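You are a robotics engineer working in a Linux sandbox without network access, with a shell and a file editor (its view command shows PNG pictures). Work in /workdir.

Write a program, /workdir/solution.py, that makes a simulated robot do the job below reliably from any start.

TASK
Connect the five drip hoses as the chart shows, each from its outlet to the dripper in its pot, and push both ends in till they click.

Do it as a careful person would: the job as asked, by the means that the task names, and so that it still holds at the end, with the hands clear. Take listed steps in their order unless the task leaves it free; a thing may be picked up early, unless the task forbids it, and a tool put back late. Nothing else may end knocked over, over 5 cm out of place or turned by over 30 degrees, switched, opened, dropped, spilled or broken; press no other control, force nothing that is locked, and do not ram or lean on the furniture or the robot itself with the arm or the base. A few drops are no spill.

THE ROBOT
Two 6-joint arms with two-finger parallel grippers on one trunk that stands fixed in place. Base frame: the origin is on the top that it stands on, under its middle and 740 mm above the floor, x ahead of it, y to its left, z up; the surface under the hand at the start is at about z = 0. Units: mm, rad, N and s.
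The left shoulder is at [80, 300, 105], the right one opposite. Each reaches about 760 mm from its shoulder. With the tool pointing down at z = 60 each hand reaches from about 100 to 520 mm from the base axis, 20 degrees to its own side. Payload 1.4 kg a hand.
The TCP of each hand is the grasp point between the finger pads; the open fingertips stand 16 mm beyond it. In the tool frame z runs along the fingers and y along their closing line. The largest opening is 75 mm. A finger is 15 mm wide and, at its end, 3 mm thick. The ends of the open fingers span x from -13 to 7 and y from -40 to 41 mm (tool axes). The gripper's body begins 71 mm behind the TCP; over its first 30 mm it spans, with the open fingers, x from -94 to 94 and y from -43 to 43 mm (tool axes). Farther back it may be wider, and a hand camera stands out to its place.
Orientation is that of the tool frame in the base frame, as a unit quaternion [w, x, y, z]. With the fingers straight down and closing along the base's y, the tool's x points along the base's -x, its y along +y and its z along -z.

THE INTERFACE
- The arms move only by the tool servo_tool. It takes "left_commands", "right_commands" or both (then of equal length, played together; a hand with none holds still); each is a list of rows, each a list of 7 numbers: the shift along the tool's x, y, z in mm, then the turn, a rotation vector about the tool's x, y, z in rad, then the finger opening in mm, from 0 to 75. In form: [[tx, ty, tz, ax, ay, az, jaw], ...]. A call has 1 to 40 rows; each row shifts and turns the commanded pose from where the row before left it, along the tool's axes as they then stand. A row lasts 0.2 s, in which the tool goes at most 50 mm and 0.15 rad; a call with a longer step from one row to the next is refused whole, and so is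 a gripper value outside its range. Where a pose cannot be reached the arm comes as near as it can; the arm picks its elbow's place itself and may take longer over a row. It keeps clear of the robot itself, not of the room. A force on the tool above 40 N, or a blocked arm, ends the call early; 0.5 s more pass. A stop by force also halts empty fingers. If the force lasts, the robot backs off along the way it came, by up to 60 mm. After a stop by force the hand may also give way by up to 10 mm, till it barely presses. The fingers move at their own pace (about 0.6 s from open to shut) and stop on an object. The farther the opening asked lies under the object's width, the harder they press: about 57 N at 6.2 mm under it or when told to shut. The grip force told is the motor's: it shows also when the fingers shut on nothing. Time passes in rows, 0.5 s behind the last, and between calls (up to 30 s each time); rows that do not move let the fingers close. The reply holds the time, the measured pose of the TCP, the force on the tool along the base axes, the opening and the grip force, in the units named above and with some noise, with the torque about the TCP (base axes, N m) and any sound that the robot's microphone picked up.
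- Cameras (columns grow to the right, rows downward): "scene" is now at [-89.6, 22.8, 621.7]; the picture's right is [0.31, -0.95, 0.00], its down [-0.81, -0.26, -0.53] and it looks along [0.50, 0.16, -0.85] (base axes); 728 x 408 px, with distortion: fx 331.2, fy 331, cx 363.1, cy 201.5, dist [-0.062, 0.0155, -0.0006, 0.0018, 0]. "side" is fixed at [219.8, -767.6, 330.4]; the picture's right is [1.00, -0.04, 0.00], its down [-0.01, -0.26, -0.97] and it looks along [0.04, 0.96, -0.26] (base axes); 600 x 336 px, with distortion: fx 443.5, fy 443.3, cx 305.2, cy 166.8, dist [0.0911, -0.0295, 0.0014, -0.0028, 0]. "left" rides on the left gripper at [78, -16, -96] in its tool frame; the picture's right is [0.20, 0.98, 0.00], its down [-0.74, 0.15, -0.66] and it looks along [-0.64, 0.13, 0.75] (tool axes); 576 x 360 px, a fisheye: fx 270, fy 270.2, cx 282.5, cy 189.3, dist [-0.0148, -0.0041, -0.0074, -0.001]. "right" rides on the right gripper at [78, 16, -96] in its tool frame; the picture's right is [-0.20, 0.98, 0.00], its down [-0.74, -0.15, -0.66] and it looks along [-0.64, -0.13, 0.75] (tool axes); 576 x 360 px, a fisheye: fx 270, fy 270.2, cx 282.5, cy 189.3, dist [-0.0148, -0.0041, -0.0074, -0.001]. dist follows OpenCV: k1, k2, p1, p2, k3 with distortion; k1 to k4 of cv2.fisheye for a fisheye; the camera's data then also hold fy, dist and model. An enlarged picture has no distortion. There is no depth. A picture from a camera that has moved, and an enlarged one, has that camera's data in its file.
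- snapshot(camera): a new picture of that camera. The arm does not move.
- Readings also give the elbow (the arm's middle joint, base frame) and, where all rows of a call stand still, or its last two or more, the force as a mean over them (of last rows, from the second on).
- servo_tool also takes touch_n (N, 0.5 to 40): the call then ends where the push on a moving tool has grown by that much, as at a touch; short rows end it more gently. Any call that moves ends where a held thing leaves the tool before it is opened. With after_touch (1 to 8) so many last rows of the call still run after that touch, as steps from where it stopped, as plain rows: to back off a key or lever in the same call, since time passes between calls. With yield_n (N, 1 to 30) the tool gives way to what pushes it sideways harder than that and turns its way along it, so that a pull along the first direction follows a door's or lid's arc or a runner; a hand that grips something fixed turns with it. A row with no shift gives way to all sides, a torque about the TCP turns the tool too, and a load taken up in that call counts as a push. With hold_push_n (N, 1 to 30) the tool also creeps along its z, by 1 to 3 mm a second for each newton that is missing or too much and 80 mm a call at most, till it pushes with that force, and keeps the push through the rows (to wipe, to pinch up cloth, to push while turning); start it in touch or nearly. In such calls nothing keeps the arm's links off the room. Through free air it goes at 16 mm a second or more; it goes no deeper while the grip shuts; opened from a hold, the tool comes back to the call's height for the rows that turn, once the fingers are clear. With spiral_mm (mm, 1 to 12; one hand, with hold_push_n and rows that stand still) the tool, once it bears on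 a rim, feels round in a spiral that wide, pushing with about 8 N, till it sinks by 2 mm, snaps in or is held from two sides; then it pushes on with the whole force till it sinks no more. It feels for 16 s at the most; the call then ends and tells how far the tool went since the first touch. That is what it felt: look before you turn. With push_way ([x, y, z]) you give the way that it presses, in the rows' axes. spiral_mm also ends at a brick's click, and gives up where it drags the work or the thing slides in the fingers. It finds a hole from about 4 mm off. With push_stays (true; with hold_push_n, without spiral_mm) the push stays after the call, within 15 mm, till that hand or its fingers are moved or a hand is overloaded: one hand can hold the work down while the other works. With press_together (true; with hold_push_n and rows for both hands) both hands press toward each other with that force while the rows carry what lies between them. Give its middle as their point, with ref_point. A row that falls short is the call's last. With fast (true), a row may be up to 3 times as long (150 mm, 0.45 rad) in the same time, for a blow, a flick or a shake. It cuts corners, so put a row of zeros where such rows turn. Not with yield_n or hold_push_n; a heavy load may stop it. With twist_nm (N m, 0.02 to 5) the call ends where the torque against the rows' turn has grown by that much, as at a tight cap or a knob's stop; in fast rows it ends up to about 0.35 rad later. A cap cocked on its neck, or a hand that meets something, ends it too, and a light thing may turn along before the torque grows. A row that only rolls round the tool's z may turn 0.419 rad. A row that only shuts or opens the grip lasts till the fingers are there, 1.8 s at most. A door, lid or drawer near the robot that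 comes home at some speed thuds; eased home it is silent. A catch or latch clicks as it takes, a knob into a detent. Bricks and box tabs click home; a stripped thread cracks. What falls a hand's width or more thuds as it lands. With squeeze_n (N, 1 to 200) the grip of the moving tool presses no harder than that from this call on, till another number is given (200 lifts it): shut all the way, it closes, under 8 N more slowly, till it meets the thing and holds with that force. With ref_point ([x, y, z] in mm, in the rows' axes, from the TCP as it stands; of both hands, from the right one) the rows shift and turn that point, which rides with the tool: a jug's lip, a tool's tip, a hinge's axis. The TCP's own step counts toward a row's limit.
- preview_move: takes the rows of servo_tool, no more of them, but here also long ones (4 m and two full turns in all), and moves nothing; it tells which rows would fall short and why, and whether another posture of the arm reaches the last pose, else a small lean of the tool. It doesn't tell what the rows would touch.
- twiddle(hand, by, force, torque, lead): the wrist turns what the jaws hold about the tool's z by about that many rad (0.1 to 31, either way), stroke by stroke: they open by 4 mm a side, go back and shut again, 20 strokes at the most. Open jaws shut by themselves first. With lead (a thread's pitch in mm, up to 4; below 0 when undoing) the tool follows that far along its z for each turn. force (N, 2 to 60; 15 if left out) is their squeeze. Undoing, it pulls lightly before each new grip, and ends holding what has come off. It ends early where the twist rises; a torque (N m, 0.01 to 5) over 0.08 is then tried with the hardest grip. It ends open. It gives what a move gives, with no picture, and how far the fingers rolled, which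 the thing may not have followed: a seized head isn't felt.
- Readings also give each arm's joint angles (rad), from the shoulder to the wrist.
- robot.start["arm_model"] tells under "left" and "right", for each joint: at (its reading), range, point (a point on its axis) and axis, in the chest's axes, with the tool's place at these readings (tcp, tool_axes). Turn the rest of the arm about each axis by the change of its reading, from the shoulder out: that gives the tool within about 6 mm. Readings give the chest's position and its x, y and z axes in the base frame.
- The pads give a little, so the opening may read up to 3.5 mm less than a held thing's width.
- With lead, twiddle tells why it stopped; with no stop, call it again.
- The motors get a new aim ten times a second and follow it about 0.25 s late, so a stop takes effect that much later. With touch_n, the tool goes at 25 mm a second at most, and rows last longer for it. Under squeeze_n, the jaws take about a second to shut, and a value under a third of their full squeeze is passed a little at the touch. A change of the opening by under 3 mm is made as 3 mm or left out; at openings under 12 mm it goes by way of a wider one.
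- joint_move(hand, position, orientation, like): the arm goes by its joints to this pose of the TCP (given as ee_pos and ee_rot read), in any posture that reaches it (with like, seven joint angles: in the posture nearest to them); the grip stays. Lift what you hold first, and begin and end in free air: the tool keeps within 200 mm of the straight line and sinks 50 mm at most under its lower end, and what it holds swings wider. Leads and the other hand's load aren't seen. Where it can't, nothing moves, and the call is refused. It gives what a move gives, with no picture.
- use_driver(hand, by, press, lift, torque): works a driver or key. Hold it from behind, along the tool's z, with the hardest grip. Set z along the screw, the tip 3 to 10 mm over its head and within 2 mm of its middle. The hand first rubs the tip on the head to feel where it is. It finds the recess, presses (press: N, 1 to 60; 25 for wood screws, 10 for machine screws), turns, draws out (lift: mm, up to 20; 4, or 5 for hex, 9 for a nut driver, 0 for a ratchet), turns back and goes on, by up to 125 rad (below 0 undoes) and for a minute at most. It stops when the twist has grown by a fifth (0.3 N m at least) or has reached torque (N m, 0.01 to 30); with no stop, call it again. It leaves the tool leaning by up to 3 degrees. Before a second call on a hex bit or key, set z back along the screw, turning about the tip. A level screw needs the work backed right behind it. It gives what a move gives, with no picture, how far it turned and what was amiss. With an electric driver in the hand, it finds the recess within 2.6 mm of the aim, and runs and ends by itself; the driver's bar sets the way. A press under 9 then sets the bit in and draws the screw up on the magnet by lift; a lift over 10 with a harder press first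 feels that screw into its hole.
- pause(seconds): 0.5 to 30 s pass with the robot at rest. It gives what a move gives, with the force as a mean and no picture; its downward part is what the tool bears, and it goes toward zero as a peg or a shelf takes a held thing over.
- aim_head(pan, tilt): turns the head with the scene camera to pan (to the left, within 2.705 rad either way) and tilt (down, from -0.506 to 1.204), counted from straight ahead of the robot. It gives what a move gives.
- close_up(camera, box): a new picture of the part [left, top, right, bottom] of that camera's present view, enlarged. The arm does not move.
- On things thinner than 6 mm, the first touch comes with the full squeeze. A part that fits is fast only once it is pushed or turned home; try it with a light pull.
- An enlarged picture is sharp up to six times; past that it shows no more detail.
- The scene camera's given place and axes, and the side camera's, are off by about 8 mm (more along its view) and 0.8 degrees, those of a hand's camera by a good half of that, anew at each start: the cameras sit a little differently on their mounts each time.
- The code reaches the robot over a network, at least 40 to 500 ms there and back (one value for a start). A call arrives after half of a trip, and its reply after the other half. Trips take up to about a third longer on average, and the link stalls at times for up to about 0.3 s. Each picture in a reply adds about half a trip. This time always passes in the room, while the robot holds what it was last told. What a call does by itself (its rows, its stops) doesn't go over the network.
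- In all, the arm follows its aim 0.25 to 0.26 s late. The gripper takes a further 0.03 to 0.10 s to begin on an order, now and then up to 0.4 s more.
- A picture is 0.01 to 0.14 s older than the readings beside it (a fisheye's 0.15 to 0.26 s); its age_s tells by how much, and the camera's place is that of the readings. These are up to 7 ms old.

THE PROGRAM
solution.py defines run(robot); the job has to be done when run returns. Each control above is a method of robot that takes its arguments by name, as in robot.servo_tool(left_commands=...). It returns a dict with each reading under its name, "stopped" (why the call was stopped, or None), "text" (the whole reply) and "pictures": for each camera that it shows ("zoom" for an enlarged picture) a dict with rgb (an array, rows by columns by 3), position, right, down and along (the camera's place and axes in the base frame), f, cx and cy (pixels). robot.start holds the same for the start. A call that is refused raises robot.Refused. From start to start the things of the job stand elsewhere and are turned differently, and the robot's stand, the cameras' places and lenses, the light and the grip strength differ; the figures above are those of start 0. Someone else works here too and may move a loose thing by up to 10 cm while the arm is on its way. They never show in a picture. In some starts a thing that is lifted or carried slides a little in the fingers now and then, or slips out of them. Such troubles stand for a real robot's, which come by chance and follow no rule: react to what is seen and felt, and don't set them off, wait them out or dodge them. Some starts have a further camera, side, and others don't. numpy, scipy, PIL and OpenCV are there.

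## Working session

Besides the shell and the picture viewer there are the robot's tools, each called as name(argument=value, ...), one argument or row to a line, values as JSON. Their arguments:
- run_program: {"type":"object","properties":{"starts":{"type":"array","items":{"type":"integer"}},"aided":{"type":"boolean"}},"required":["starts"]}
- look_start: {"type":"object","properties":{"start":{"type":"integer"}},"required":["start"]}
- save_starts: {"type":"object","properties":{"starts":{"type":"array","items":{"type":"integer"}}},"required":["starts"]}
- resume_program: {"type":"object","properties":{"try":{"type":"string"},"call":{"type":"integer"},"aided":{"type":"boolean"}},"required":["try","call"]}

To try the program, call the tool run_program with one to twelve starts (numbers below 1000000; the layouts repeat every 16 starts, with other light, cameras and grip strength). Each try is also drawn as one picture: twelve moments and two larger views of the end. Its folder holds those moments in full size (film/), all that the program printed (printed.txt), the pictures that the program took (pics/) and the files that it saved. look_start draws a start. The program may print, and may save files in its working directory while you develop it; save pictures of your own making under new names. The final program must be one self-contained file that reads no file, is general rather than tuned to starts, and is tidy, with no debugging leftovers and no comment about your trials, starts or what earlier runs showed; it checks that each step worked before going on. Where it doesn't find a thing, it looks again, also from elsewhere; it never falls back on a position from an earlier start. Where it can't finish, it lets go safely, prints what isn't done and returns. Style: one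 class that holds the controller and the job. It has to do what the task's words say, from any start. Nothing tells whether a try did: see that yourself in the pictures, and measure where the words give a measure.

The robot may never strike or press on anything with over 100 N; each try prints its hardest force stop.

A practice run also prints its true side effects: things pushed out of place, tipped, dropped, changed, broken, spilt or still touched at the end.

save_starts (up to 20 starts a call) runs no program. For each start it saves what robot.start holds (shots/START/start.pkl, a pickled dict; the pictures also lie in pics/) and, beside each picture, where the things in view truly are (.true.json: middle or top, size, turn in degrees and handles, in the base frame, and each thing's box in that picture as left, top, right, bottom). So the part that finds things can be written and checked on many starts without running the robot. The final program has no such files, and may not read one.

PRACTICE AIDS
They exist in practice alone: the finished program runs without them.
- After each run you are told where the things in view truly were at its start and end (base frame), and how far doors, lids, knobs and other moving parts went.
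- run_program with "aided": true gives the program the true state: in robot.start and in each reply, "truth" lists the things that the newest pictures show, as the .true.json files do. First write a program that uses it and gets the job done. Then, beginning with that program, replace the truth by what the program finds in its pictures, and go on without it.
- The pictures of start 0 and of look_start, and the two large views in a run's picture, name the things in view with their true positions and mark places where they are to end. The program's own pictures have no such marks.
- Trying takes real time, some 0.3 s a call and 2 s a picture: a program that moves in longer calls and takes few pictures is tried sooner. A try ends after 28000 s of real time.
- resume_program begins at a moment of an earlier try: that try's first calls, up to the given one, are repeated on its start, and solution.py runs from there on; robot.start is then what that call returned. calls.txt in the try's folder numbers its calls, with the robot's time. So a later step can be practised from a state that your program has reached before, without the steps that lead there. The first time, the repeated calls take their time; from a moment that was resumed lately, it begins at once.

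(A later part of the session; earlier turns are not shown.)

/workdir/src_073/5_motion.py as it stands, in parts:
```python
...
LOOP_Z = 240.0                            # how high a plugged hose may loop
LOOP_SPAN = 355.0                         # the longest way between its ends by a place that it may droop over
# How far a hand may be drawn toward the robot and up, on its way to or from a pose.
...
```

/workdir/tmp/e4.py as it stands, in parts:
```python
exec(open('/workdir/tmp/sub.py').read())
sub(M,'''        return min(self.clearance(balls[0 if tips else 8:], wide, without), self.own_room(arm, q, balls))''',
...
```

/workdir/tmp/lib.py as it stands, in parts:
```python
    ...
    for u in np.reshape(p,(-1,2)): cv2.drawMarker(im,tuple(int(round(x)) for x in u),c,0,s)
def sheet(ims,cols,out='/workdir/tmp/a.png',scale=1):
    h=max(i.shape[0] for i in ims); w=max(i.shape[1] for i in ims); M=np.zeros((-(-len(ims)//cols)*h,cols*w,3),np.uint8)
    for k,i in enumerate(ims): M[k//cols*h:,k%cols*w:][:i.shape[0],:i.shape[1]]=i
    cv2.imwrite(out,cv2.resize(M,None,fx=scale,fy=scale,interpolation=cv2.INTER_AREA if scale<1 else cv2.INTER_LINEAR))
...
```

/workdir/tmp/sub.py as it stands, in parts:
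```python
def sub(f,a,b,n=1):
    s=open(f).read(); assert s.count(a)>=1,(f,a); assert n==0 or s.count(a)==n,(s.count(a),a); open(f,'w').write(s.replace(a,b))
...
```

```bash
cd /workdir; a=$(grep -n "def come_over" solution.py | cut -d: -f1); b=$(grep -n "def sight_pin" solution.py | cut -d: -f1); sed -n "${a},${b}p" solution.py
```

```text
    def come_over(self, arm, place, azimuth, angle):
        """Brings the open fingers over a place on the table.

        Where a plugged hose's loop may droop, it would get between them from above.  So there they come
        from the front, shut and low, and push it aside; and they leave the same way.
        """
        axes, front = picking(azimuth, angle), -70 * self.manifold.axes[:, 1]
        spans = [length((place - fixed_ends(hose)) * FLAT).sum()
                 for hose in self.hoses if not unplugged(hose)]
        self.back_off(arm)
        if min(spans, default=np.inf) > LOOP_SPAN or any(
                self.leeway(arm, place + part * front, azimuth, angle) < 0 for part in (0.5, 1)):
            self.travel(arm, self.solve(arm, place + HOVER * UP, axes, GRASP), jaw=WIDE_JAW, rest=1)
            return
        self.travel(arm, self.solve(arm, place + front + HOVER * UP, axes, GRASP), jaw=0)
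        arm.way_out = [15 * UP, 15 * UP + front, 50 * UP + front]
        for point in (place + front, place):
            self.glide(arm, point + 17 * UP, axes, GRASP, pace=0.5)
        self.grip(arm, np.clip(JAW + 2 * self.room(arm, self.joints(arm), JAW), JAW, WIDE_JAW))

    def hover(self, step, angle, flip):
        """Finds the step's connector or piece anew from just above it; tells also if it is hemmed in."""
        arm, thing, is_piece = step.arm, step.thing, step.thing.width == HOSE_WIDTH
        for _ in range(3):
            self.come_over(arm, thing.middle, thing.azimuth + flip, angle)
            grid = grid_round(thing.middle, 60, 1.0)
            maps = tint_maps(self.look(arm), grid, self.bodies())
            found = [other for other in (find_pieces if is_piece else find_ends)(maps, grid, thing.colour)
                     if other.score > SURE
                     or (thing.score > SURE and length(other.middle - thing.middle) < 10)]
            if not found:
                raise RuntimeError("it is not where it was seen")
            costs = [length(other.middle - thing.middle) for other in found]
            if is_piece:                               # away from crossings, where both hoses get pinched
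                costs = [cost + clutter(maps, grid, piece, 22, 22, halo=()) / 2 + 150 * self.is_walled(piece)
                         for cost, piece in zip(costs, found)]
            last, thing = thing, found[np.argmin(costs)]
            if is_piece:
                thing.azimuth += np.pi * (np.cos(thing.azimuth - last.azimuth) < 0)
            if self.leeway(arm, thing.middle, thing.azimuth + flip, angle) < LEAST_LEEWAY[step.daring] - 4:
                raise RuntimeError("there is no room to take it")
            if length(thing.middle - last.middle) < 10 and np.cos(thing.azimuth - last.azimuth) > 0.98:
                break
        return thing, is_piece or clutter(maps, grid, thing, 22, halo=()) > 30 or self.is_walled(thing)

    def seize(self, step, angle, flip=0.0):
        """Grips the step's lying connector or piece of hose, with the fingers at this angle to it."""
        arm, hose = step.arm, step.hose
        hose.misses.append((step.thing.middle, angle))
        thing, is_hemmed = self.hover(step, angle, flip)
        if is_hemmed and angle == LEAN and not step.daring:
            raise RuntimeError("something lies against it")
        axes = picking(thing.azimuth + flip, angle)
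        self.check_reach(arm, self.solve(arm, thing.middle - 4 * UP, axes, GRASP))
        arm.way_out = arm.way_out or [50 * UP]
        jaw, within = (NARROW_JAW, 0.7) if is_hemmed else (JAW, 1.2)
        self.glide(arm, thing.middle + 14 * UP, axes, GRASP, jaw=jaw, pace=0.5, rest=1)
        self.trim(arm, GRASP, thing.middle, within)
        if thing.width == HOSE_WIDTH:
            is_taken = any(self.pinch(arm, z) for z in (-3.0, -5.5, -8.0))
        else:
            self.lower(arm, GRASP, -2.5 if angle == SQUARE else 1.0 if angle == LEAN else 0.0)
            is_taken = -2.5 < self.grip(arm, 0) - thing.width < (0.6 if angle == LEAN else 2.5)
        if not is_taken:
            raise RuntimeError("it was not taken cleanly")
        arm.held = Bag(place=thing.middle, axes=axes, least=self.opening(arm) / 3,
                       run=step.thing.run, fixed=fixed_ends(hose))

    def take_up(self, step):
        """Raises what the hand has gripped; once it has come along, the grip no longer counts as a miss."""
        self.back_off(step.arm)
        self.check_grip(step.arm)
        step.hose.misses.pop()

    def pinch(self, arm, z):
        """Shuts the fingers lightly at this height; tells if they hold just one hose, else opens them."""
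        self.lower(arm, GRASP, z)
        if 0.3 < self.grip(arm, 0, PINCH) / HOSE_WIDTH < 0.85:
            return True
        self.grip(arm, NARROW_JAW)
        return False

    def check_grip(self, arm):
        if self.opening(arm) < arm.held.least:
            arm.held = None
            raise RuntimeError(f"it slipped out of the {arm.name} hand")

    def lay_down(self, arm, place, axes, approach=np.zeros(3)):
        """Lays what the hand holds on the table, coming from `approach` off the place."""
        self.travel(arm, self.solve(arm, place + approach + 35 * UP, axes, GRASP), pace=0.7)
        arm.way_out = [60 * UP]
        self.glide(arm, place + 12 * UP, axes, GRASP, pace=0.6)
        self.lower(arm, GRASP, BODY_RADIUS - 1)
        arm.held = None
        self.grip(arm, JAW)

    def move(self, step, meanwhile=contextlib.nullcontext()):
        """Lays a connector or piece elsewhere, the last stretch so that what trails lies straight."""
        arm, azimuth, is_piece = step.arm, step.azimuth + step.flip, step.thing.width == HOSE_WIDTH
        step.hose.setbacks += 0.3
        step.hose.draws += is_piece or step.thing.hemmed
        approach = level(step.azimuth) * (40 if is_piece else -50)
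        if self.leeway(arm, step.place + approach, azimuth, step.angle) < 2:
            approach = np.zeros(3)
        self.seize(step, step.angle, step.flip)
        with meanwhile:
            self.take_up(step)
            step.hose.laid.append(step.place)
            self.lay_down(arm, step.place, picking(azimuth, step.angle), approach)

    def free(self, step):
        """Draws a hose out from under the manifold while the other hand lifts that by an outlet."""
        arm, outlet, heading = step.lift
        step.hose.lifts += 0.5                         # a try that ends before the lift counts half
        self.come_to(arm, outlet, heading)
        hold = outlet.place - 6 * UP
        self.glide(arm, hold + 16 * UP, self.pushing(outlet, heading), GRASP, pace=0.6, rest=1)
        arm.way_out = [40 * UP, 80 * UP - 80 * level(heading)]
        self.trim(arm, GRASP, hold, 1.2)
        self.lower(arm, GRASP, hold[2])
        if self.grip(arm, 0) < SOCKET_RADIUS:
            raise RuntimeError(f"{outlet.name} was missed")
        arm.stay = arm_shape(arm, self.joints(arm), JAW)
        self.move(step, self.lifting(arm, step.hose))

    @contextlib.contextmanager
    def lifting(self, arm, hose):
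        """Keeps the manifold lifted off this hose, by the outlet in the hand, and sets it down again."""
        hose.lifts += 0.5
        resting, (place, axes) = self.joints(arm), self.pose(arm)
        try:
            for force in np.arange(6, 27, 2):
                self.press(arm, self.solve(arm, place + 18 * UP, axes), GRASP, [force * UP])
                if self.pose(arm)[0][2] > place[2] + 14:
                    break
            if self.pose(arm)[0][2] < place[2] + 10 or self.opening(arm) < SOCKET_RADIUS:
                raise RuntimeError("the manifold could not be lifted")
            yield
        finally:
            self.press(arm, resting, GRASP, np.outer(np.linspace(force, 0, 8), UP))

    # ------------------------------------------------------------------ plugging in

    def sight_pin(self, arm, view):
```

```bash
cd /workdir; grep -n -A8 "^def blobs" src/2_vision.py; python3 - <<'E'
exec(open('/workdir/tmp/sub.py').read())
sub(M,"# the longest way between its ends by a place that it may droop over","# and how far it may droop: the sum of the distances to its ends")
E
```

```text
101:def blobs(mask, least, widest):
102-    """Each blob's window in the picture, its mask there, and the mask of a band round it."""
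103-    count, labels, stats, _ = cv2.connectedComponentsWithStats(mask.astype(np.uint8))
104-    for i, (left, top, width, height, area) in enumerate(stats[1:], 1):
105-        inside = min(left, top, mask.shape[1] - left - width, mask.shape[0] - top - height) > 4
106-        if inside and area >= least and max(width, height) <= widest:
107-            window = np.s_[top - 5:top + height + 5, left - 5:left + width + 5]
108-            blob = (labels[window] == i).astype(np.uint8)
109-            yield window, blob > 0, cv2.dilate(blob, disc(9)) > cv2.dilate(blob, disc(5))
```

```bash
cd /workdir; sed -i 's/    count, labels, stats, _ = cv2.connectedComponentsWithStats/    _, labels, stats, _ = cv2.connectedComponentsWithStats/' src/2_vision.py; dev/mk.sh; awk 'length>110' solution.py; grep -c "#D" solution.py; cp solution.py tmp/final_075.py; cp -r src src_075; md5sum solution.py
```

```text
0
7a9420aad1f9a98c95924f27aa59c13f  solution.py
```

run_program(
  starts=[1600,2401,3202,4003,4805,5606,6407,7209,8011,8812,9614,10415],
)

```text
start 1600: the program ran to its end; ended at 1195 s after 624 calls; force stops 0; side effects: none; picture: runs/075_start1600/film.png
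truly, at the start (base frame, mm): green drip hose middle [222.0, 130.0, 3.0]; green hose connector middle [216.0, 356.0, 6.0], turned -179.0 degrees; green hose connector middle [226.0, -96.0, 6.0], turned -172.0 degrees; black drip hose middle [290.0, 157.0, 3.0]; black hose connector middle [266.0, 382.0, 6.0], turned -175.0 degrees; black hose connector middle [313.0, -69.0, 6.0], turned -175.0 degrees; white drip hose middle [122.0, 111.0, 3.0]; white hose connector middle [154.0, 335.0, 6.0], turned 171.0 degrees; white hose connector middle [90.0, -114.0, 6.0], turned 172.0 degrees; brown drip hose middle [288.0, 37.0, 3.0]; brown hose connector middle [268.0, 263.0, 6.0], turned -175.0 degrees; brown hose connector middle [308.0, -188.0, 6.0], turned -175.0 degrees; grey drip hose middle [196.0, 32.0, 3.0]; grey hose connector middle [122.0, 246.0, 6.0], turned -89.0 degrees; grey hose connector middle [262.0, -184.0, 6.0], turned -164.0 degrees; red orchid pot middle [406.0, 342.0, 74.0], turned -89.0 degrees
truly, at the end (base frame, mm): green drip hose middle [469.0, 83.0, 112.0]; green hose connector middle [381.0, 179.0, 53.0], turned -10.0 degrees; green hose connector middle [455.0, 86.0, 107.0], turned 169.0 degrees; black drip hose middle [411.0, 266.0, 123.0]; black hose connector middle [385.0, 342.0, 107.0], turned -54.0 degrees; black hose connector middle [379.0, 129.0, 53.0], turned -79.0 degrees; white drip hose middle [443.0, -48.0, 152.0]; white hose connector middle [395.0, -174.0, 107.0], turned 10.0 degrees; white hose connector middle [377.0, 80.0, 53.0], turned 170.0 degrees; brown drip hose middle [431.0, 115.0, 75.0]; brown hose connector middle [445.0, 200.0, 108.0], turned -10.0 degrees; brown hose connector middle [375.0, 30.0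, 54.0], turned -170.0 degrees; grey drip hose middle [480.0, -69.0, 117.0]; grey hose connector middle [447.0, -51.0, 107.0], turned 56.0 degrees; grey hose connector middle [373.0, -20.0, 53.0], turned -170.0 degrees; red orchid pot middle [405.0, 342.0, 74.0], turned -89.0 degrees

start 2401: the program ran to its end; ended at 1133 s after 618 calls; force stops 0; side effects: none; picture: runs/075_start2401/film.png
truly, at the start (base frame, mm): green drip hose middle [296.0, -71.0, 3.0]; green hose connector middle [284.0, 155.0, 6.0], turned -178.0 degrees; green hose connector middle [307.0, -297.0, 6.0], turned -178.0 degrees; black drip hose middle [379.0, -10.0, 6.0]; black hose connector middle [405.0, 208.0, 6.0], turned 175.0 degrees; black hose connector middle [369.0, -221.0, 7.0], turned -39.0 degrees; white drip hose middle [263.0, 47.0, 3.0]; white hose connector middle [232.0, 271.0, 6.0], turned -173.0 degrees; white hose connector middle [283.0, -179.0, 6.0], turned 178.0 degrees; brown drip hose middle [343.0, -79.0, 3.0]; brown hose connector middle [323.0, 146.0, 6.0], turned -178.0 degrees; brown hose connector middle [363.0, -305.0, 6.0], turned 176.0 degrees; grey drip hose middle [199.0, -7.0, 3.0]; grey hose connector middle [140.0, 211.0, 6.0], turned -165.0 degrees; grey hose connector middle [258.0, -226.0, 6.0], turned -165.0 degrees; red orchid pot middle [489.0, 232.0, 74.0], turned -72.0 degrees
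truly, at the end (base frame, mm): green drip hose middle [525.0, 56.0, 156.0]; green hose connector middle [433.0, 83.0, 54.0], turned -11.0 degrees; green hose connector middle [493.0, -28.0, 107.0], turned -170.0 degrees; black drip hose middle [495.0, 147.0, 73.0]; black hose connector middle [470.0, 226.0, 107.0], turned -55.0 degrees; black hose connector middle [431.0, 33.0, 53.0], turned -125.0 degrees; white drip hose middle [516.0, -142.0, 138.0]; white hose connector middle [430.0, -17.0, 53.0], turned -11.0 degrees; white hose connector middle [487.0, -279.0, 107.0], turned -170.0 degrees; brown drip hose middle [533.0, 28.0, 125.0]; brown hose connector middle [503.0, 99.0, 107.0], turned -11.0 degrees; brown hose connector middle [428.0, -67.0, 53.0], turned -169.0 degrees; grey drip hose middle [521.0, -158.0, 154.0]; grey hose connector middle [497.0, -150.0, 107.0], turned 10.0 degrees; grey hose connector middle [427.0, -117.0, 53.0], turned -170.0 degrees

start 3202: the program ran to its end; ended at 1422 s after 768 calls; force stops 0; side effects: none; picture: runs/075_start3202/film.png
truly, at the start (base frame, mm): green drip hose middle [273.0, -61.0, 3.0]; green hose connector middle [276.0, 165.0, 6.0], turned -173.0 degrees; green hose connector middle [289.0, -287.0, 6.0], turned -174.0 degrees; black drip hose middle [292.0, 36.0, 3.0]; black hose connector middle [256.0, 257.0, 6.0], turned -177.0 degrees; black hose connector middle [328.0, -186.0, 6.0], turned -172.0 degrees; white drip hose middle [229.0, -59.0, 3.0]; white hose connector middle [200.0, 164.0, 6.0], turned -174.0 degrees; white hose connector middle [248.0, -283.0, 6.0], turned -172.0 degrees; brown drip hose middle [232.0, 95.0, 4.0]; brown hose connector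 middle [252.0, 320.0, 6.0], turned 174.0 degrees; brown hose connector middle [201.0, -128.0, 6.0], turned 177.0 degrees; grey drip hose middle [120.0, 84.0, 3.0]; grey hose connector middle [183.0, 301.0, 6.0], turned 163.0 degrees; grey hose connector middle [57.0, -134.0, 6.0], turned 163.0 degrees; red orchid pot middle [388.0, 339.0, 74.0], turned -90.0 degrees
truly, at the end (base frame, mm): green drip hose middle [421.0, 177.0, 114.0]; green hose connector middle [331.0, 168.0, 54.0], turned 0.0 degrees; green hose connector middle [394.0, 88.0, 108.0], turned -148.0 degrees; black drip hose middle [400.0, 174.0, 122.0]; black hose connector middle [329.0, 118.0, 53.0], turned -10.0 degrees; black hose connector middle [368.0, 337.0, 107.0], turned 123.0 degrees; white drip hose middle [393.0, -73.0, 138.0]; white hose connector middle [326.0, 68.0, 54.0], turned -10.0 degrees; white hose connector middle [396.0, -178.0, 107.0], turned -172.0 degrees; brown drip hose middle [421.0, 148.0, 99.0]; brown hose connector middle [324.0, 18.0, 53.0], turned -9.0 degrees; brown hose connector middle [408.0, 208.0, 107.0], turned 170.0 degrees; grey drip hose middle [404.0, -104.0, 131.0]; grey hose connector middle [383.0, -56.0, 107.0], turned 0.0 degrees; grey hose connector middle [322.0, -32.0, 54.0], turned 168.0 degrees; red orchid pot middle [388.0, 338.0, 74.0], turned -91.0 degrees

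start 4003: the program ran to its end; ended at 776 s after 472 calls; force stops 0; side effects: none; picture: runs/075_start4003/film.png
truly, at the start (base frame, mm): green drip hose middle [276.0, -13.0, 3.0]; green hose connector middle [278.0, 213.0, 6.0], turned 179.0 degrees; green hose connector middle [273.0, -240.0, 6.0], turned -103.0 degrees; black drip hose middle [356.0, -48.0, 3.0]; black hose connector middle [352.0, 179.0, 6.0], turned -180.0 degrees; black hose connector middle [360.0, -274.0, 6.0], turned -180.0 degrees; white drip hose middle [264.0, -146.0, 3.0]; white hose connector middle [214.0, 75.0, 6.0], turned -166.0 degrees; white hose connector middle [316.0, -367.0, 6.0], turned -166.0 degrees; brown drip hose middle [300.0, -97.0, 4.0]; brown hose connector middle [318.0, 128.0, 6.0], turned 176.0 degrees; brown hose connector middle [281.0, -323.0, 6.0], turned -171.0 degrees; grey drip hose middle [217.0, -169.0, 3.0]; grey hose connector middle [177.0, 54.0, 6.0], turned -170.0 degrees; grey hose connector middle [257.0, -392.0, 6.0], turned -170.0 degrees; purple orchid pot middle [473.0, -339.0, 74.0], turned -101.0 degrees
truly, at the end (base frame, mm): green drip hose middle [512.0, 6.0, 161.0]; green hose connector middle [418.0, 18.0, 53.0], turned -11.0 degrees; green hose connector middle [496.0, -75.0, 107.0], turned -170.0 degrees; black drip hose middle [493.0, 69.0, 155.0]; black hose connector middle [448.0, 190.0, 107.0], turned -10.0 degrees; black hose connector middle [422.0, -32.0, 54.0], turned -170.0 degrees; white drip hose middle [496.0, -225.0, 111.0]; white hose connector middle [455.0, -335.0, 107.0], turned 10.0 degrees; white hose connector middle [425.0, -82.0, 53.0], turned -171.0 degrees;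 brown drip hose middle [529.0, -24.0, 120.0]; brown hose connector middle [496.0, 51.0, 107.0], turned -11.0 degrees; brown hose connector middle [428.0, -132.0, 53.0], turned -171.0 degrees; grey drip hose middle [493.0, -122.0, 149.0]; grey hose connector middle [498.0, -199.0, 108.0], turned 9.0 degrees; grey hose connector middle [431.0, -181.0, 54.0], turned -171.0 degrees; purple orchid pot middle [474.0, -338.0, 74.0], turned -98.0 degrees
The green hose: something lies against it.

start 4805: the program ran to its end; ended at 893 s after 596 calls; force stops 0; side effects: none; picture: runs/075_start4805/film.png
truly, at the start (base frame, mm): green drip hose middle [331.0, -76.0, 3.0]; green hose connector middle [293.0, 147.0, 6.0], turned -89.0 degrees; green hose connector middle [369.0, -299.0, 6.0], turned -169.0 degrees; black drip hose middle [343.0, 46.0, 3.0]; black hose connector middle [352.0, 272.0, 6.0], turned 179.0 degrees; black hose connector middle [333.0, -180.0, 6.0], turned -168.0 degrees; white drip hose middle [172.0, -40.0, 3.0]; white hose connector middle [146.0, 185.0, 6.0], turned -174.0 degrees; white hose connector middle [198.0, -265.0, 6.0], turned -174.0 degrees; brown drip hose middle [290.0, 28.0, 3.0]; brown hose connector middle [319.0, 253.0, 6.0], turned 172.0 degrees; brown hose connector middle [261.0, -196.0, 6.0], turned 172.0 degrees; grey drip hose middle [246.0, -145.0, 3.0]; grey hose connector middle [225.0, 80.0, 6.0], turned -175.0 degrees; grey hose connector middle [267.0, -371.0, 6.0], turned -176.0 degrees; purple orchid pot middle [459.0, -275.0, 74.0], turned -100.0 degrees
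truly, at the end (base frame, mm): green drip hose middle [539.0, 22.0, 138.0]; green hose connector middle [434.0, 60.0, 53.0], turned -10.0 degrees; green hose connector middle [497.0, -26.0, 107.0], turned 126.0 degrees; black drip hose middle [426.0, 88.0, 83.0]; black hose connector middle [434.0, 10.0, 53.0], turned -12.0 degrees; black hose connector middle [451.0, 221.0, 107.0], turned 170.0 degrees; white drip hose middle [499.0, -167.0, 142.0]; white hose connector middle [434.0, -40.0, 54.0], turned -11.0 degrees; white hose connector middle [440.0, -271.0, 107.0], turned -169.0 degrees; brown drip hose middle [522.0, 15.0, 147.0]; brown hose connector middle [500.0, 89.0, 107.0], turned -11.0 degrees; brown hose connector middle [433.0, -90.0, 53.0], turned -169.0 degrees; grey drip hose middle [500.0, -213.0, 124.0]; grey hose connector middle [497.0, -151.0, 107.0], turned 10.0 degrees; grey hose connector middle [433.0, -140.0, 53.0], turned -170.0 degrees; purple orchid pot middle [460.0, -275.0, 74.0], turned -100.0 degrees

start 5606: the program ran to its end; ended at 947 s after 505 calls; force stops 0; side effects: none; picture: runs/075_start5606/film.png
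truly, at the start (base frame, mm): green drip hose middle [331.0, -106.0, 4.0]; green hose connector middle [294.0, 116.0, 6.0], turned -180.0 degrees; green hose connector middle [367.0, -329.0, 6.0], turned -176.0 degrees; black drip hose middle [343.0, -16.0, 4.0]; black hose connector middle [374.0, 207.0, 6.0], turned 166.0 degrees; black hose connector middle [343.0, -236.0, 6.0], turned -150.0 degrees; white drip hose middle [164.0, -77.0, 3.0]; white hose connector middle [136.0, 148.0, 6.0], turned -173.0 degrees; white hose connector middle [193.0, -301.0, 6.0], turned -173.0 degrees; brown drip hose middle [331.0, 42.0, 3.0]; brown hose connector middle [349.0, 268.0, 6.0], turned 173.0 degrees; brown hose connector middle [311.0, -183.0, 6.0], turned 169.0 degrees; grey drip hose middle [234.0, -55.0, 3.0]; grey hose connector middle [236.0, 172.0, 6.0], turned 179.0 degrees; grey hose connector middle [232.0, -281.0, 6.0], turned 179.0 degrees; red orchid pot middle [458.0, 259.0, 74.0], turned -65.0 degrees
truly, at the end (base frame, mm): green drip hose middle [493.0, 102.0, 136.0]; green hose connector middle [493.0, -2.0, 107.0], turned -60.0 degrees; green hose connector middle [419.0, 79.0, 53.0], turned -169.0 degrees; black drip hose middle [494.0, 152.0, 137.0]; black hose connector middle [440.0, 250.0, 107.0], turned 169.0 degrees; black hose connector middle [422.0, 29.0, 53.0], turned -169.0 degrees; white drip hose middle [491.0, -161.0, 125.0]; white hose connector middle [424.0, -21.0, 53.0], turned -10.0 degrees; white hose connector middle [442.0, -289.0, 107.0], turned -170.0 degrees; brown drip hose middle [528.0, -1.0, 148.0]; brown hose connector middle [506.0, 111.0, 107.0], turned -11.0 degrees; brown hose connector middle [426.0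, -71.0, 53.0], turned -169.0 degrees; grey drip hose middle [538.0, -131.0, 130.0]; grey hose connector middle [429.0, -121.0, 53.0], turned -30.0 degrees; grey hose connector middle [497.0, -169.0, 107.0], turned 145.0 degrees; purple orchid pot middle [462.0, -292.0, 74.0], turned -101.0 degrees

start 6407: the program ran to its end; ended at 1097 s after 576 calls; force stops 0; side effects: none; picture: runs/075_start6407/film.png
truly, at the start (base frame, mm): green drip hose middle [323.0, -153.0, 4.0]; green hose connector middle [359.0, 69.0, 6.0], turned 172.0 degrees; green hose connector middle [296.0, -378.0, 6.0], turned 178.0 degrees; black drip hose middle [367.0, -79.0, 3.0]; black hose connector middle [371.0, 148.0, 6.0], turned 179.0 degrees; black hose connector middle [363.0, -305.0, 6.0], turned 178.0 degrees; white drip hose middle [187.0, -165.0, 3.0]; white hose connector middle [173.0, 61.0, 6.0], turned -177.0 degrees; white hose connector middle [201.0, -391.0, 6.0], turned -177.0 degrees; brown drip hose middle [331.0, -48.0, 3.0]; brown hose connector middle [331.0, 179.0, 6.0], turned 178.0 degrees; brown hose connector middle [328.0, -274.0, 6.0], turned 177.0 degrees; grey drip hose middle [206.0, -46.0, 3.0]; grey hose connector middle [190.0, 180.0, 6.0], turned -177.0 degrees; grey hose connector middle [221.0, -272.0, 6.0], turned -176.0 degrees; purple orchid pot middle [437.0, -327.0, 74.0], turned -82.0 degrees
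truly, at the end (base frame, mm): green drip hose middle [526.0, -3.0, 137.0]; green hose connector middle [420.0, 22.0, 53.0], turned -10.0 degrees; green hose connector middle [486.0, -83.0, 107.0], turned -171.0 degrees; black drip hose middle [497.0, 88.0, 149.0]; black hose connector middle [417.0, -28.0, 53.0], turned -10.0 degrees; black hose connector middle [464.0, 193.0, 107.0], turned 80.0 degrees; white drip hose middle [475.0, -226.0, 120.0]; white hose connector middle [418.0, -329.0, 108.0], turned 10.0 degrees; white hose connector middle [414.0, -78.0, 54.0], turned -172.0 degrees; brown drip hose middle [522.0, -38.0, 124.0]; brown hose connector middle [506.0, 40.0, 107.0], turned -10.0 degrees; brown hose connector middle [410.0, -127.0, 53.0], turned -170.0 degrees; grey drip hose middle [511.0, -214.0, 147.0]; grey hose connector middle [492.0, -205.0, 107.0], turned 10.0 degrees; grey hose connector middle [407.0, -177.0, 53.0], turned -171.0 degrees; purple orchid pot middle [438.0, -326.0, 74.0], turned -82.0 degrees

start 7209: the program ran to its end; ended at 878 s after 513 calls; force stops 0; side effects: none; picture: runs/075_start7209/film.png
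truly, at the start (base frame, mm): green drip hose middle [296.0, -134.0, 3.0]; green hose connector middle [243.0, 86.0, 6.0], turned -155.0 degrees; green hose connector middle [331.0, -358.0, 6.0], turned -172.0 degrees; black drip hose middle [352.0, 59.0, 3.0]; black hose connector middle [365.0, 285.0, 6.0], turned 176.0 degrees; black hose connector middle [338.0, -167.0, 6.0], turned 174.0 degrees; white drip hose middle [192.0, -99.0, 3.0]; white hose connector middle [139.0, 121.0, 6.0], turned -167.0 degrees; white hose connector middle [245.0, -320.0, 6.0], turned -167.0 degrees; brown drip hose middle [319.0, -45.0, 5.0]; brown hose connector middle [303.0, 175.0, 6.0], turned 180.0 degrees; brown hose connector middle [295.0, -261.0, 6.0], turned -176.0 degrees; grey drip hose middle [259.0, 39.0, 3.0]; grey hose connector middle [293.0, 263.0, 6.0], turned 173.0 degrees; grey hose connector middle [226.0, -185.0, 6.0], turned 171.0 degrees; purple orchid pot middle [468.0, -283.0, 74.0], turned -102.0 degrees
truly, at the end (base frame, mm): green drip hose middle [430.0, 69.0, 79.0]; green hose connector middle [493.0, -23.0, 107.0], turned -35.0 degrees; green hose connector middle [416.0, 84.0, 53.0], turned -171.0 degrees; black drip hose middle [494.0, 122.0, 152.0]; black hose connector middle [457.0, 254.0, 107.0], turned -11.0 degrees; black hose connector middle [417.0, 34.0, 53.0], turned -170.0 degrees; white drip hose middle [491.0, -144.0, 144.0]; white hose connector middle [419.0, -16.0, 54.0], turned -11.0 degrees; white hose connector middle [449.0, -279.0, 107.0], turned -171.0 degrees; brown drip hose middle [527.0, 7.0, 145.0]; brown hose connector middle [503.0, 112.0, 107.0], turned -11.0 degrees; brown hose connector middle [420.0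, -66.0, 53.0], turned -170.0 degrees; grey drip hose middle [518.0, -110.0, 151.0]; grey hose connector middle [422.0, -116.0, 53.0], turned -21.0 degrees; grey hose connector middle [485.0, -155.0, 107.0], turned -171.0 degrees; purple orchid pot middle [468.0, -283.0, 74.0], turned -102.0 degrees

start 8011: the program ran to its end; ended at 930 s after 581 calls; force stops 0; side effects: none; picture: runs/075_start8011/film.png
truly, at the start (base frame, mm): green drip hose middle [255.0, 148.0, 3.0]; green hose connector middle [283.0, 372.0, 6.0], turned 174.0 degrees; green hose connector middle [223.0, -76.0, 6.0], turned 170.0 degrees; black drip hose middle [361.0, 148.0, 3.0]; black hose connector middle [382.0, 374.0, 6.0], turned 172.0 degrees; black hose connector middle [343.0, -78.0, 6.0], turned 173.0 degrees; white drip hose middle [225.0, -1.0, 5.0]; white hose connector middle [215.0, 215.0, 6.0], turned -173.0 degrees; white hose connector middle [262.0, -216.0, 6.0], turned 179.0 degrees; brown drip hose middle [332.0, -27.0, 3.0]; brown hose connector middle [334.0, 199.0, 6.0], turned 179.0 degrees; brown hose connector middle [330.0, -254.0, 6.0], turned 179.0 degrees; grey drip hose middle [279.0, 25.0, 3.0]; grey hose connector middle [257.0, 250.0, 6.0], turned -98.0 degrees; grey hose connector middle [300.0, -201.0, 6.0], turned -174.0 degrees; red orchid pot middle [475.0, 329.0, 74.0], turned -97.0 degrees
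truly, at the end (base frame, mm): green drip hose middle [530.0, 143.0, 141.0]; green hose connector middle [418.0, 175.0, 53.0], turned -10.0 degrees; green hose connector middle [493.0, 86.0, 107.0], turned 169.0 degrees; black drip hose middle [474.0, 267.0, 110.0]; black hose connector middle [454.0, 331.0, 107.0], turned -10.0 degrees; black hose connector middle [418.0, 125.0, 53.0], turned -159.0 degrees; white drip hose middle [510.0, -56.0, 121.0]; white hose connector middle [418.0, 75.0, 53.0], turned -11.0 degrees; white hose connector middle [477.0, -180.0, 108.0], turned -170.0 degrees; brown drip hose middle [506.0, 147.0, 116.0]; brown hose connector middle [418.0, 25.0, 53.0], turned -11.0 degrees; brown hose connector middle [483.0, 208.0, 107.0], turned 170.0 degrees; grey drip hose middle [512.0, -64.0, 132.0]; grey hose connector middle [418.0, -25.0, 53.0], turned -11.0 degrees; grey hose connector middle [496.0, -38.0, 107.0], turned 150.0 degrees; red orchid pot middle [475.0, 329.0, 74.0], turned -98.0 degrees

start 8812: the program ran to its end; ended at 835 s after 545 calls; force stops 0; side effects: none; picture: runs/075_start8812/film.png
truly, at the start (base frame, mm): green drip hose middle [231.0, 28.0, 3.0]; green hose connector middle [178.0, 240.0, 6.0], turned -141.0 degrees; green hose connector middle [230.0, -197.0, 6.0], turned 176.0 degrees; black drip hose middle [317.0, 57.0, 3.0]; black hose connector middle [302.0, 283.0, 6.0], turned -177.0 degrees; black hose connector middle [332.0, -169.0, 6.0], turned -177.0 degrees; white drip hose middle [174.0, -31.0, 3.0]; white hose connector middle [174.0, 195.0, 6.0], turned -177.0 degrees; white hose connector middle [176.0, -258.0, 6.0], turned 179.0 degrees; brown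 drip hose middle [264.0, 96.0, 3.0]; brown hose connector middle [248.0, 322.0, 6.0], turned -178.0 degrees; brown hose connector middle [280.0, -130.0, 6.0], turned -179.0 degrees; grey drip hose middle [171.0, 152.0, 3.0]; grey hose connector middle [140.0, 377.0, 6.0], turned -174.0 degrees; grey hose connector middle [203.0, -72.0, 6.0], turned -174.0 degrees; yellow orchid pot middle [478.0, 192.0, 74.0], turned -87.0 degrees
truly, at the end (base frame, mm): green drip hose middle [419.0, 75.0, 109.0]; green hose connector middle [372.0, 173.0, 53.0], turned -10.0 degrees; green hose connector middle [446.0, 67.0, 107.0], turned 170.0 degrees; black drip hose middle [420.0, 264.0, 106.0]; black hose connector middle [372.0, 123.0, 53.0], turned -10.0 degrees; black hose connector middle [372.0, 331.0, 107.0], turned 169.0 degrees; white drip hose middle [451.0, -65.0, 134.0]; white hose connector middle [373.0, 73.0, 54.0], turned -10.0 degrees; white hose connector middle [447.0, -170.0, 108.0], turned -170.0 degrees; brown drip hose middle [485.0, 118.0, 123.0]; brown hose connector middle [458.0, 192.0, 107.0], turned -9.0 degrees; brown hose connector middle [374.0, 23.0, 54.0], turned -170.0 degrees; grey drip hose middle [428.0, -103.0, 85.0]; grey hose connector middle [375.0, -27.0, 53.0], turned -10.0 degrees; grey hose connector middle [443.0, -48.0, 107.0], turned -170.0 degrees; red orchid pot middle [392.0, 324.0, 74.0], turned -110.0 degrees

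start 9614: the program ran to its end; ended at 804 s after 461 calls; force stops 0; side effects: none; picture: runs/075_start9614/film.png
truly, at the start (base frame, mm): green drip hose middle [244.0, 72.0, 5.0]; green hose connector middle [231.0, 294.0, 6.0], turned -173.0 degrees; green hose connector middle [270.0, -149.0, 6.0], turned -175.0 degrees; black drip hose middle [371.0, -48.0, 3.0]; black hose connector middle [334.0, 176.0, 6.0], turned -171.0 degrees; black hose connector middle [409.0, -271.0, 6.0], turned -171.0 degrees; white drip hose middle [253.0, -54.0, 3.0]; white hose connector middle [258.0, 171.0, 6.0], turned -175.0 degrees; white hose connector middle [249.0, -279.0, 6.0], turned -178.0 degrees; brown drip hose middle [310.0, 78.0, 3.0]; brown hose connector middle [288.0, 303.0, 6.0], turned -175.0 degrees; brown hose connector middle [331.0, -148.0, 6.0], turned -175.0 degrees; grey drip hose middle [225.0, 16.0, 3.0]; grey hose connector middle [221.0, 243.0, 6.0], turned -179.0 degrees; grey hose connector middle [230.0, -210.0, 6.0], turned -179.0 degrees; red orchid pot middle [453.0, 278.0, 74.0], turned -101.0 degrees
truly, at the end (base frame, mm): green drip hose middle [535.0, 93.0, 131.0]; green hose connector middle [429.0, 124.0, 53.0], turned -10.0 degrees; green hose connector middle [491.0, 21.0, 107.0], turned -159.0 degrees; black drip hose middle [441.0, 139.0, 85.0]; black hose connector middle [435.0, 281.0, 107.0], turned -145.0 degrees; black hose connector middle [429.0, 74.0, 53.0], turned -169.0 degrees; white drip hose middle [514.0, -97.0, 149.0]; white hose connector middle [429.0, 24.0, 53.0], turned -11.0 degrees; white hose connector middle [497.0, -238.0, 108.0], turned -169.0 degrees; brown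 drip hose middle [521.0, 71.0, 147.0]; brown hose connector middle [488.0, 140.0, 107.0], turned -11.0 degrees; brown hose connector middle [429.0, -26.0, 53.0], turned -169.0 degrees; grey drip hose middle [530.0, -128.0, 90.0]; grey hose connector middle [429.0, -76.0, 53.0], turned -11.0 degrees; grey hose connector middle [505.0, -96.0, 108.0], turned -169.0 degrees; red orchid pot middle [455.0, 278.0, 74.0], turned -101.0 degrees

start 10415: the program ran to its end; ended at 947 s after 604 calls; force stops 0; side effects: none; picture: runs/075_start10415/film.png
truly, at the start (base frame, mm): green drip hose middle [311.0, 114.0, 3.0]; green hose connector middle [338.0, 339.0, 6.0], turned 173.0 degrees; green hose connector middle [285.0, -111.0, 6.0], turned 173.0 degrees; black drip hose middle [360.0, 6.0, 3.0]; black hose connector middle [346.0, 233.0, 6.0], turned -177.0 degrees; black hose connector middle [375.0, -220.0, 6.0], turned -180.0 degrees; white drip hose middle [168.0, 33.0, 3.0]; white hose connector middle [208.0, 257.0, 6.0], turned 169.0 degrees; white hose connector middle [128.0, -190.0, 6.0], turned 169.0 degrees; brown drip hose middle [374.0, 63.0, 3.0]; brown hose connector middle [388.0, 289.0, 6.0], turned 178.0 degrees; brown hose connector middle [363.0, -163.0, 6.0], turned -101.0 degrees; grey drip hose middle [268.0, 100.0, 3.0]; grey hose connector middle [286.0, 326.0, 6.0], turned 175.0 degrees; grey hose connector middle [249.0, -125.0, 6.0], turned 175.0 degrees; purple orchid pot middle [460.0, -236.0, 74.0], turned -103.0 degrees
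truly, at the end (base frame, mm): green drip hose middle [509.0, 37.0, 114.0]; green hose connector middle [418.0, 135.0, 54.0], turned -10.0 degrees; green hose connector middle [496.0, 31.0, 107.0], turned 169.0 degrees; black drip hose middle [510.0, 206.0, 112.0]; black hose connector middle [417.0, 85.0, 53.0], turned -10.0 degrees; black hose connector middle [498.0, 285.0, 107.0], turned 169.0 degrees; white drip hose middle [485.0, -77.0, 104.0]; white hose connector middle [417.0, 35.0, 53.0], turned 54.0 degrees; white hose connector middle [442.0, -231.0, 107.0], turned -169.0 degrees; brown drip hose middle [514.0, 74.0, 156.0]; brown hose connector middle [496.0, 167.0, 107.0], turned -10.0 degrees; brown hose connector middle [416.0, -15.0, 53.0], turned -169.0 degrees; grey drip hose middle [502.0, -37.0, 156.0]; grey hose connector middle [415.0, -65.0, 53.0], turned -10.0 degrees; grey hose connector middle [494.0, -99.0, 107.0], turned -170.0 degrees
```

```bash
cd /workdir; md5sum solution.py tmp/final_075.py; grep -H . runs/075_*/printed.txt; ls runs/075_start3202/film | tail -4; python3 - <<'E'
import glob,cv2,numpy as np
ims=[]
for r in sorted(glob.glob('/workdir/runs/075_*'),key=lambda r:int(r.split('start')[1])):
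    f=[f for f in sorted(glob.glob(r+'/film/*.png')) if 'scene' in f or 'left' not in f and 'right' not in f and 'side' not in f][-1]
    im=cv2.imread(f); h,w=im.shape[:2]; im=cv2.resize(im[int(.03*h):int(.68*h),int(.2*w):int(.8*w)],(480,293),interpolation=cv2.INTER_CUBIC)
    cv2.putText(im,r.split('start')[1],(4,20),0,.6,(0,255,255),2); ims.append(im)
cv2.imwrite('/workdir/tmp/a.png',np.vstack([np.hstack(ims[i:i+4]) for i in (0,4,8)]))
E
```

```text
7a9420aad1f9a98c95924f27aa59c13f  solution.py
7a9420aad1f9a98c95924f27aa59c13f  tmp/final_075.py
runs/075_start4003/printed.txt:The green hose: something lies against it.
08_825s.png
09_1021s.png
10_1192s.png
11_1422s.png
```

View /workdir/tmp/a.png

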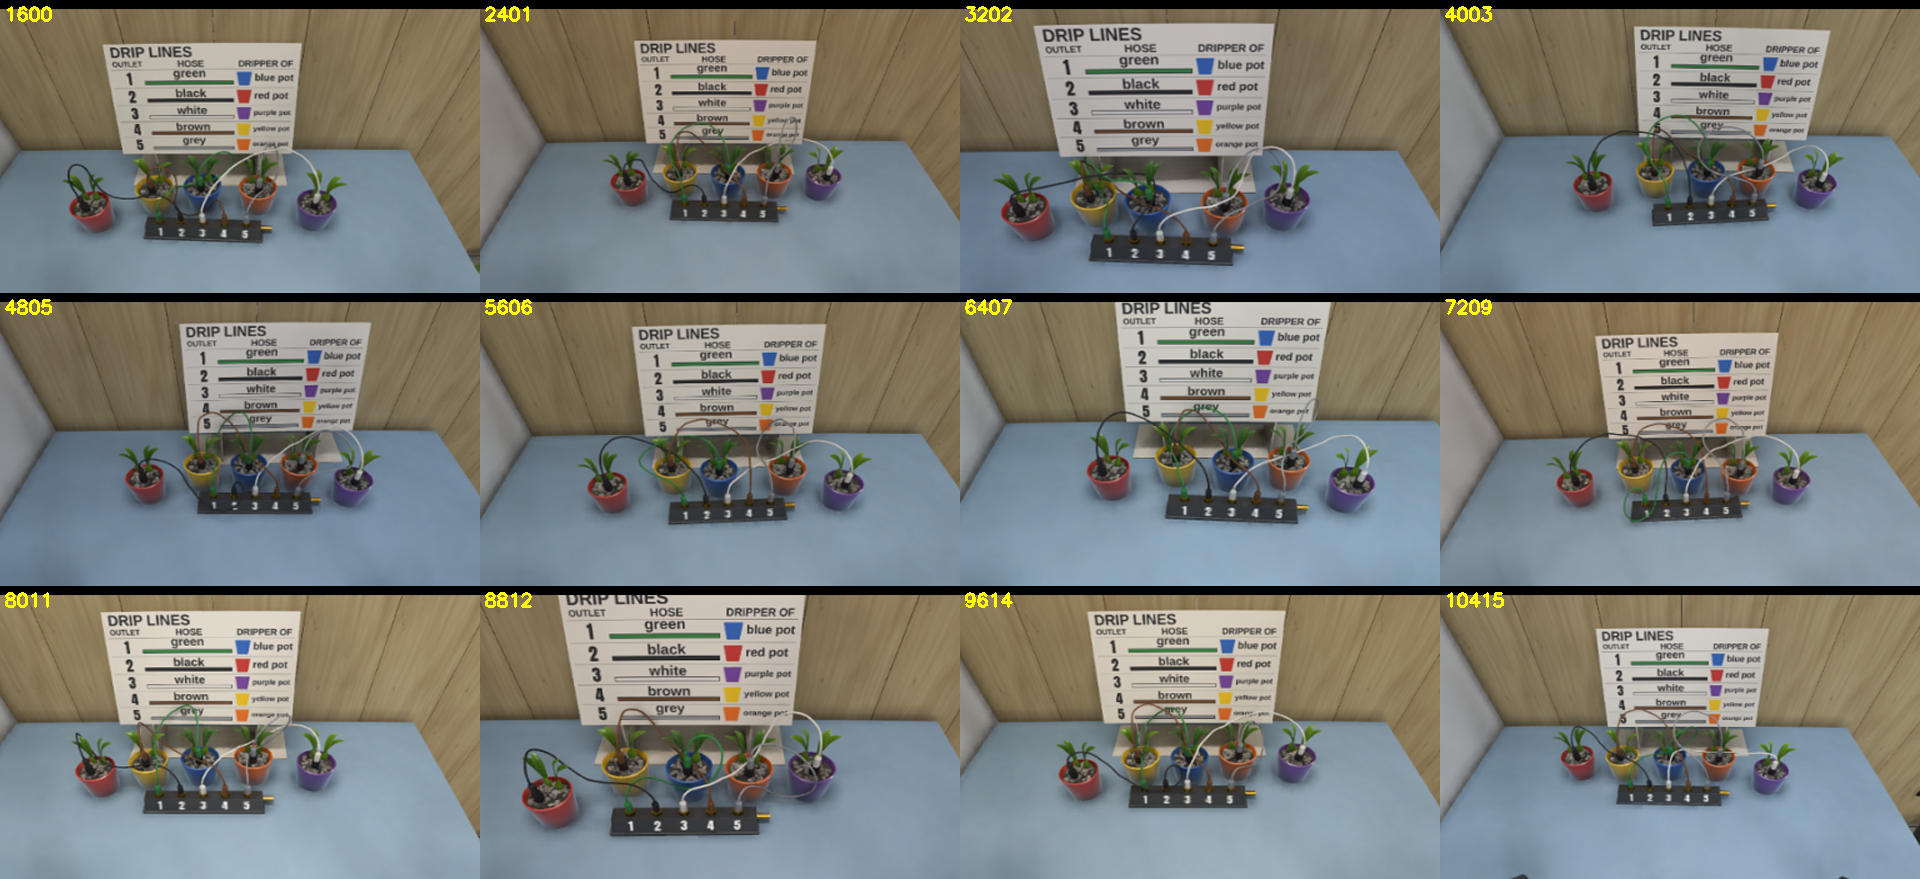

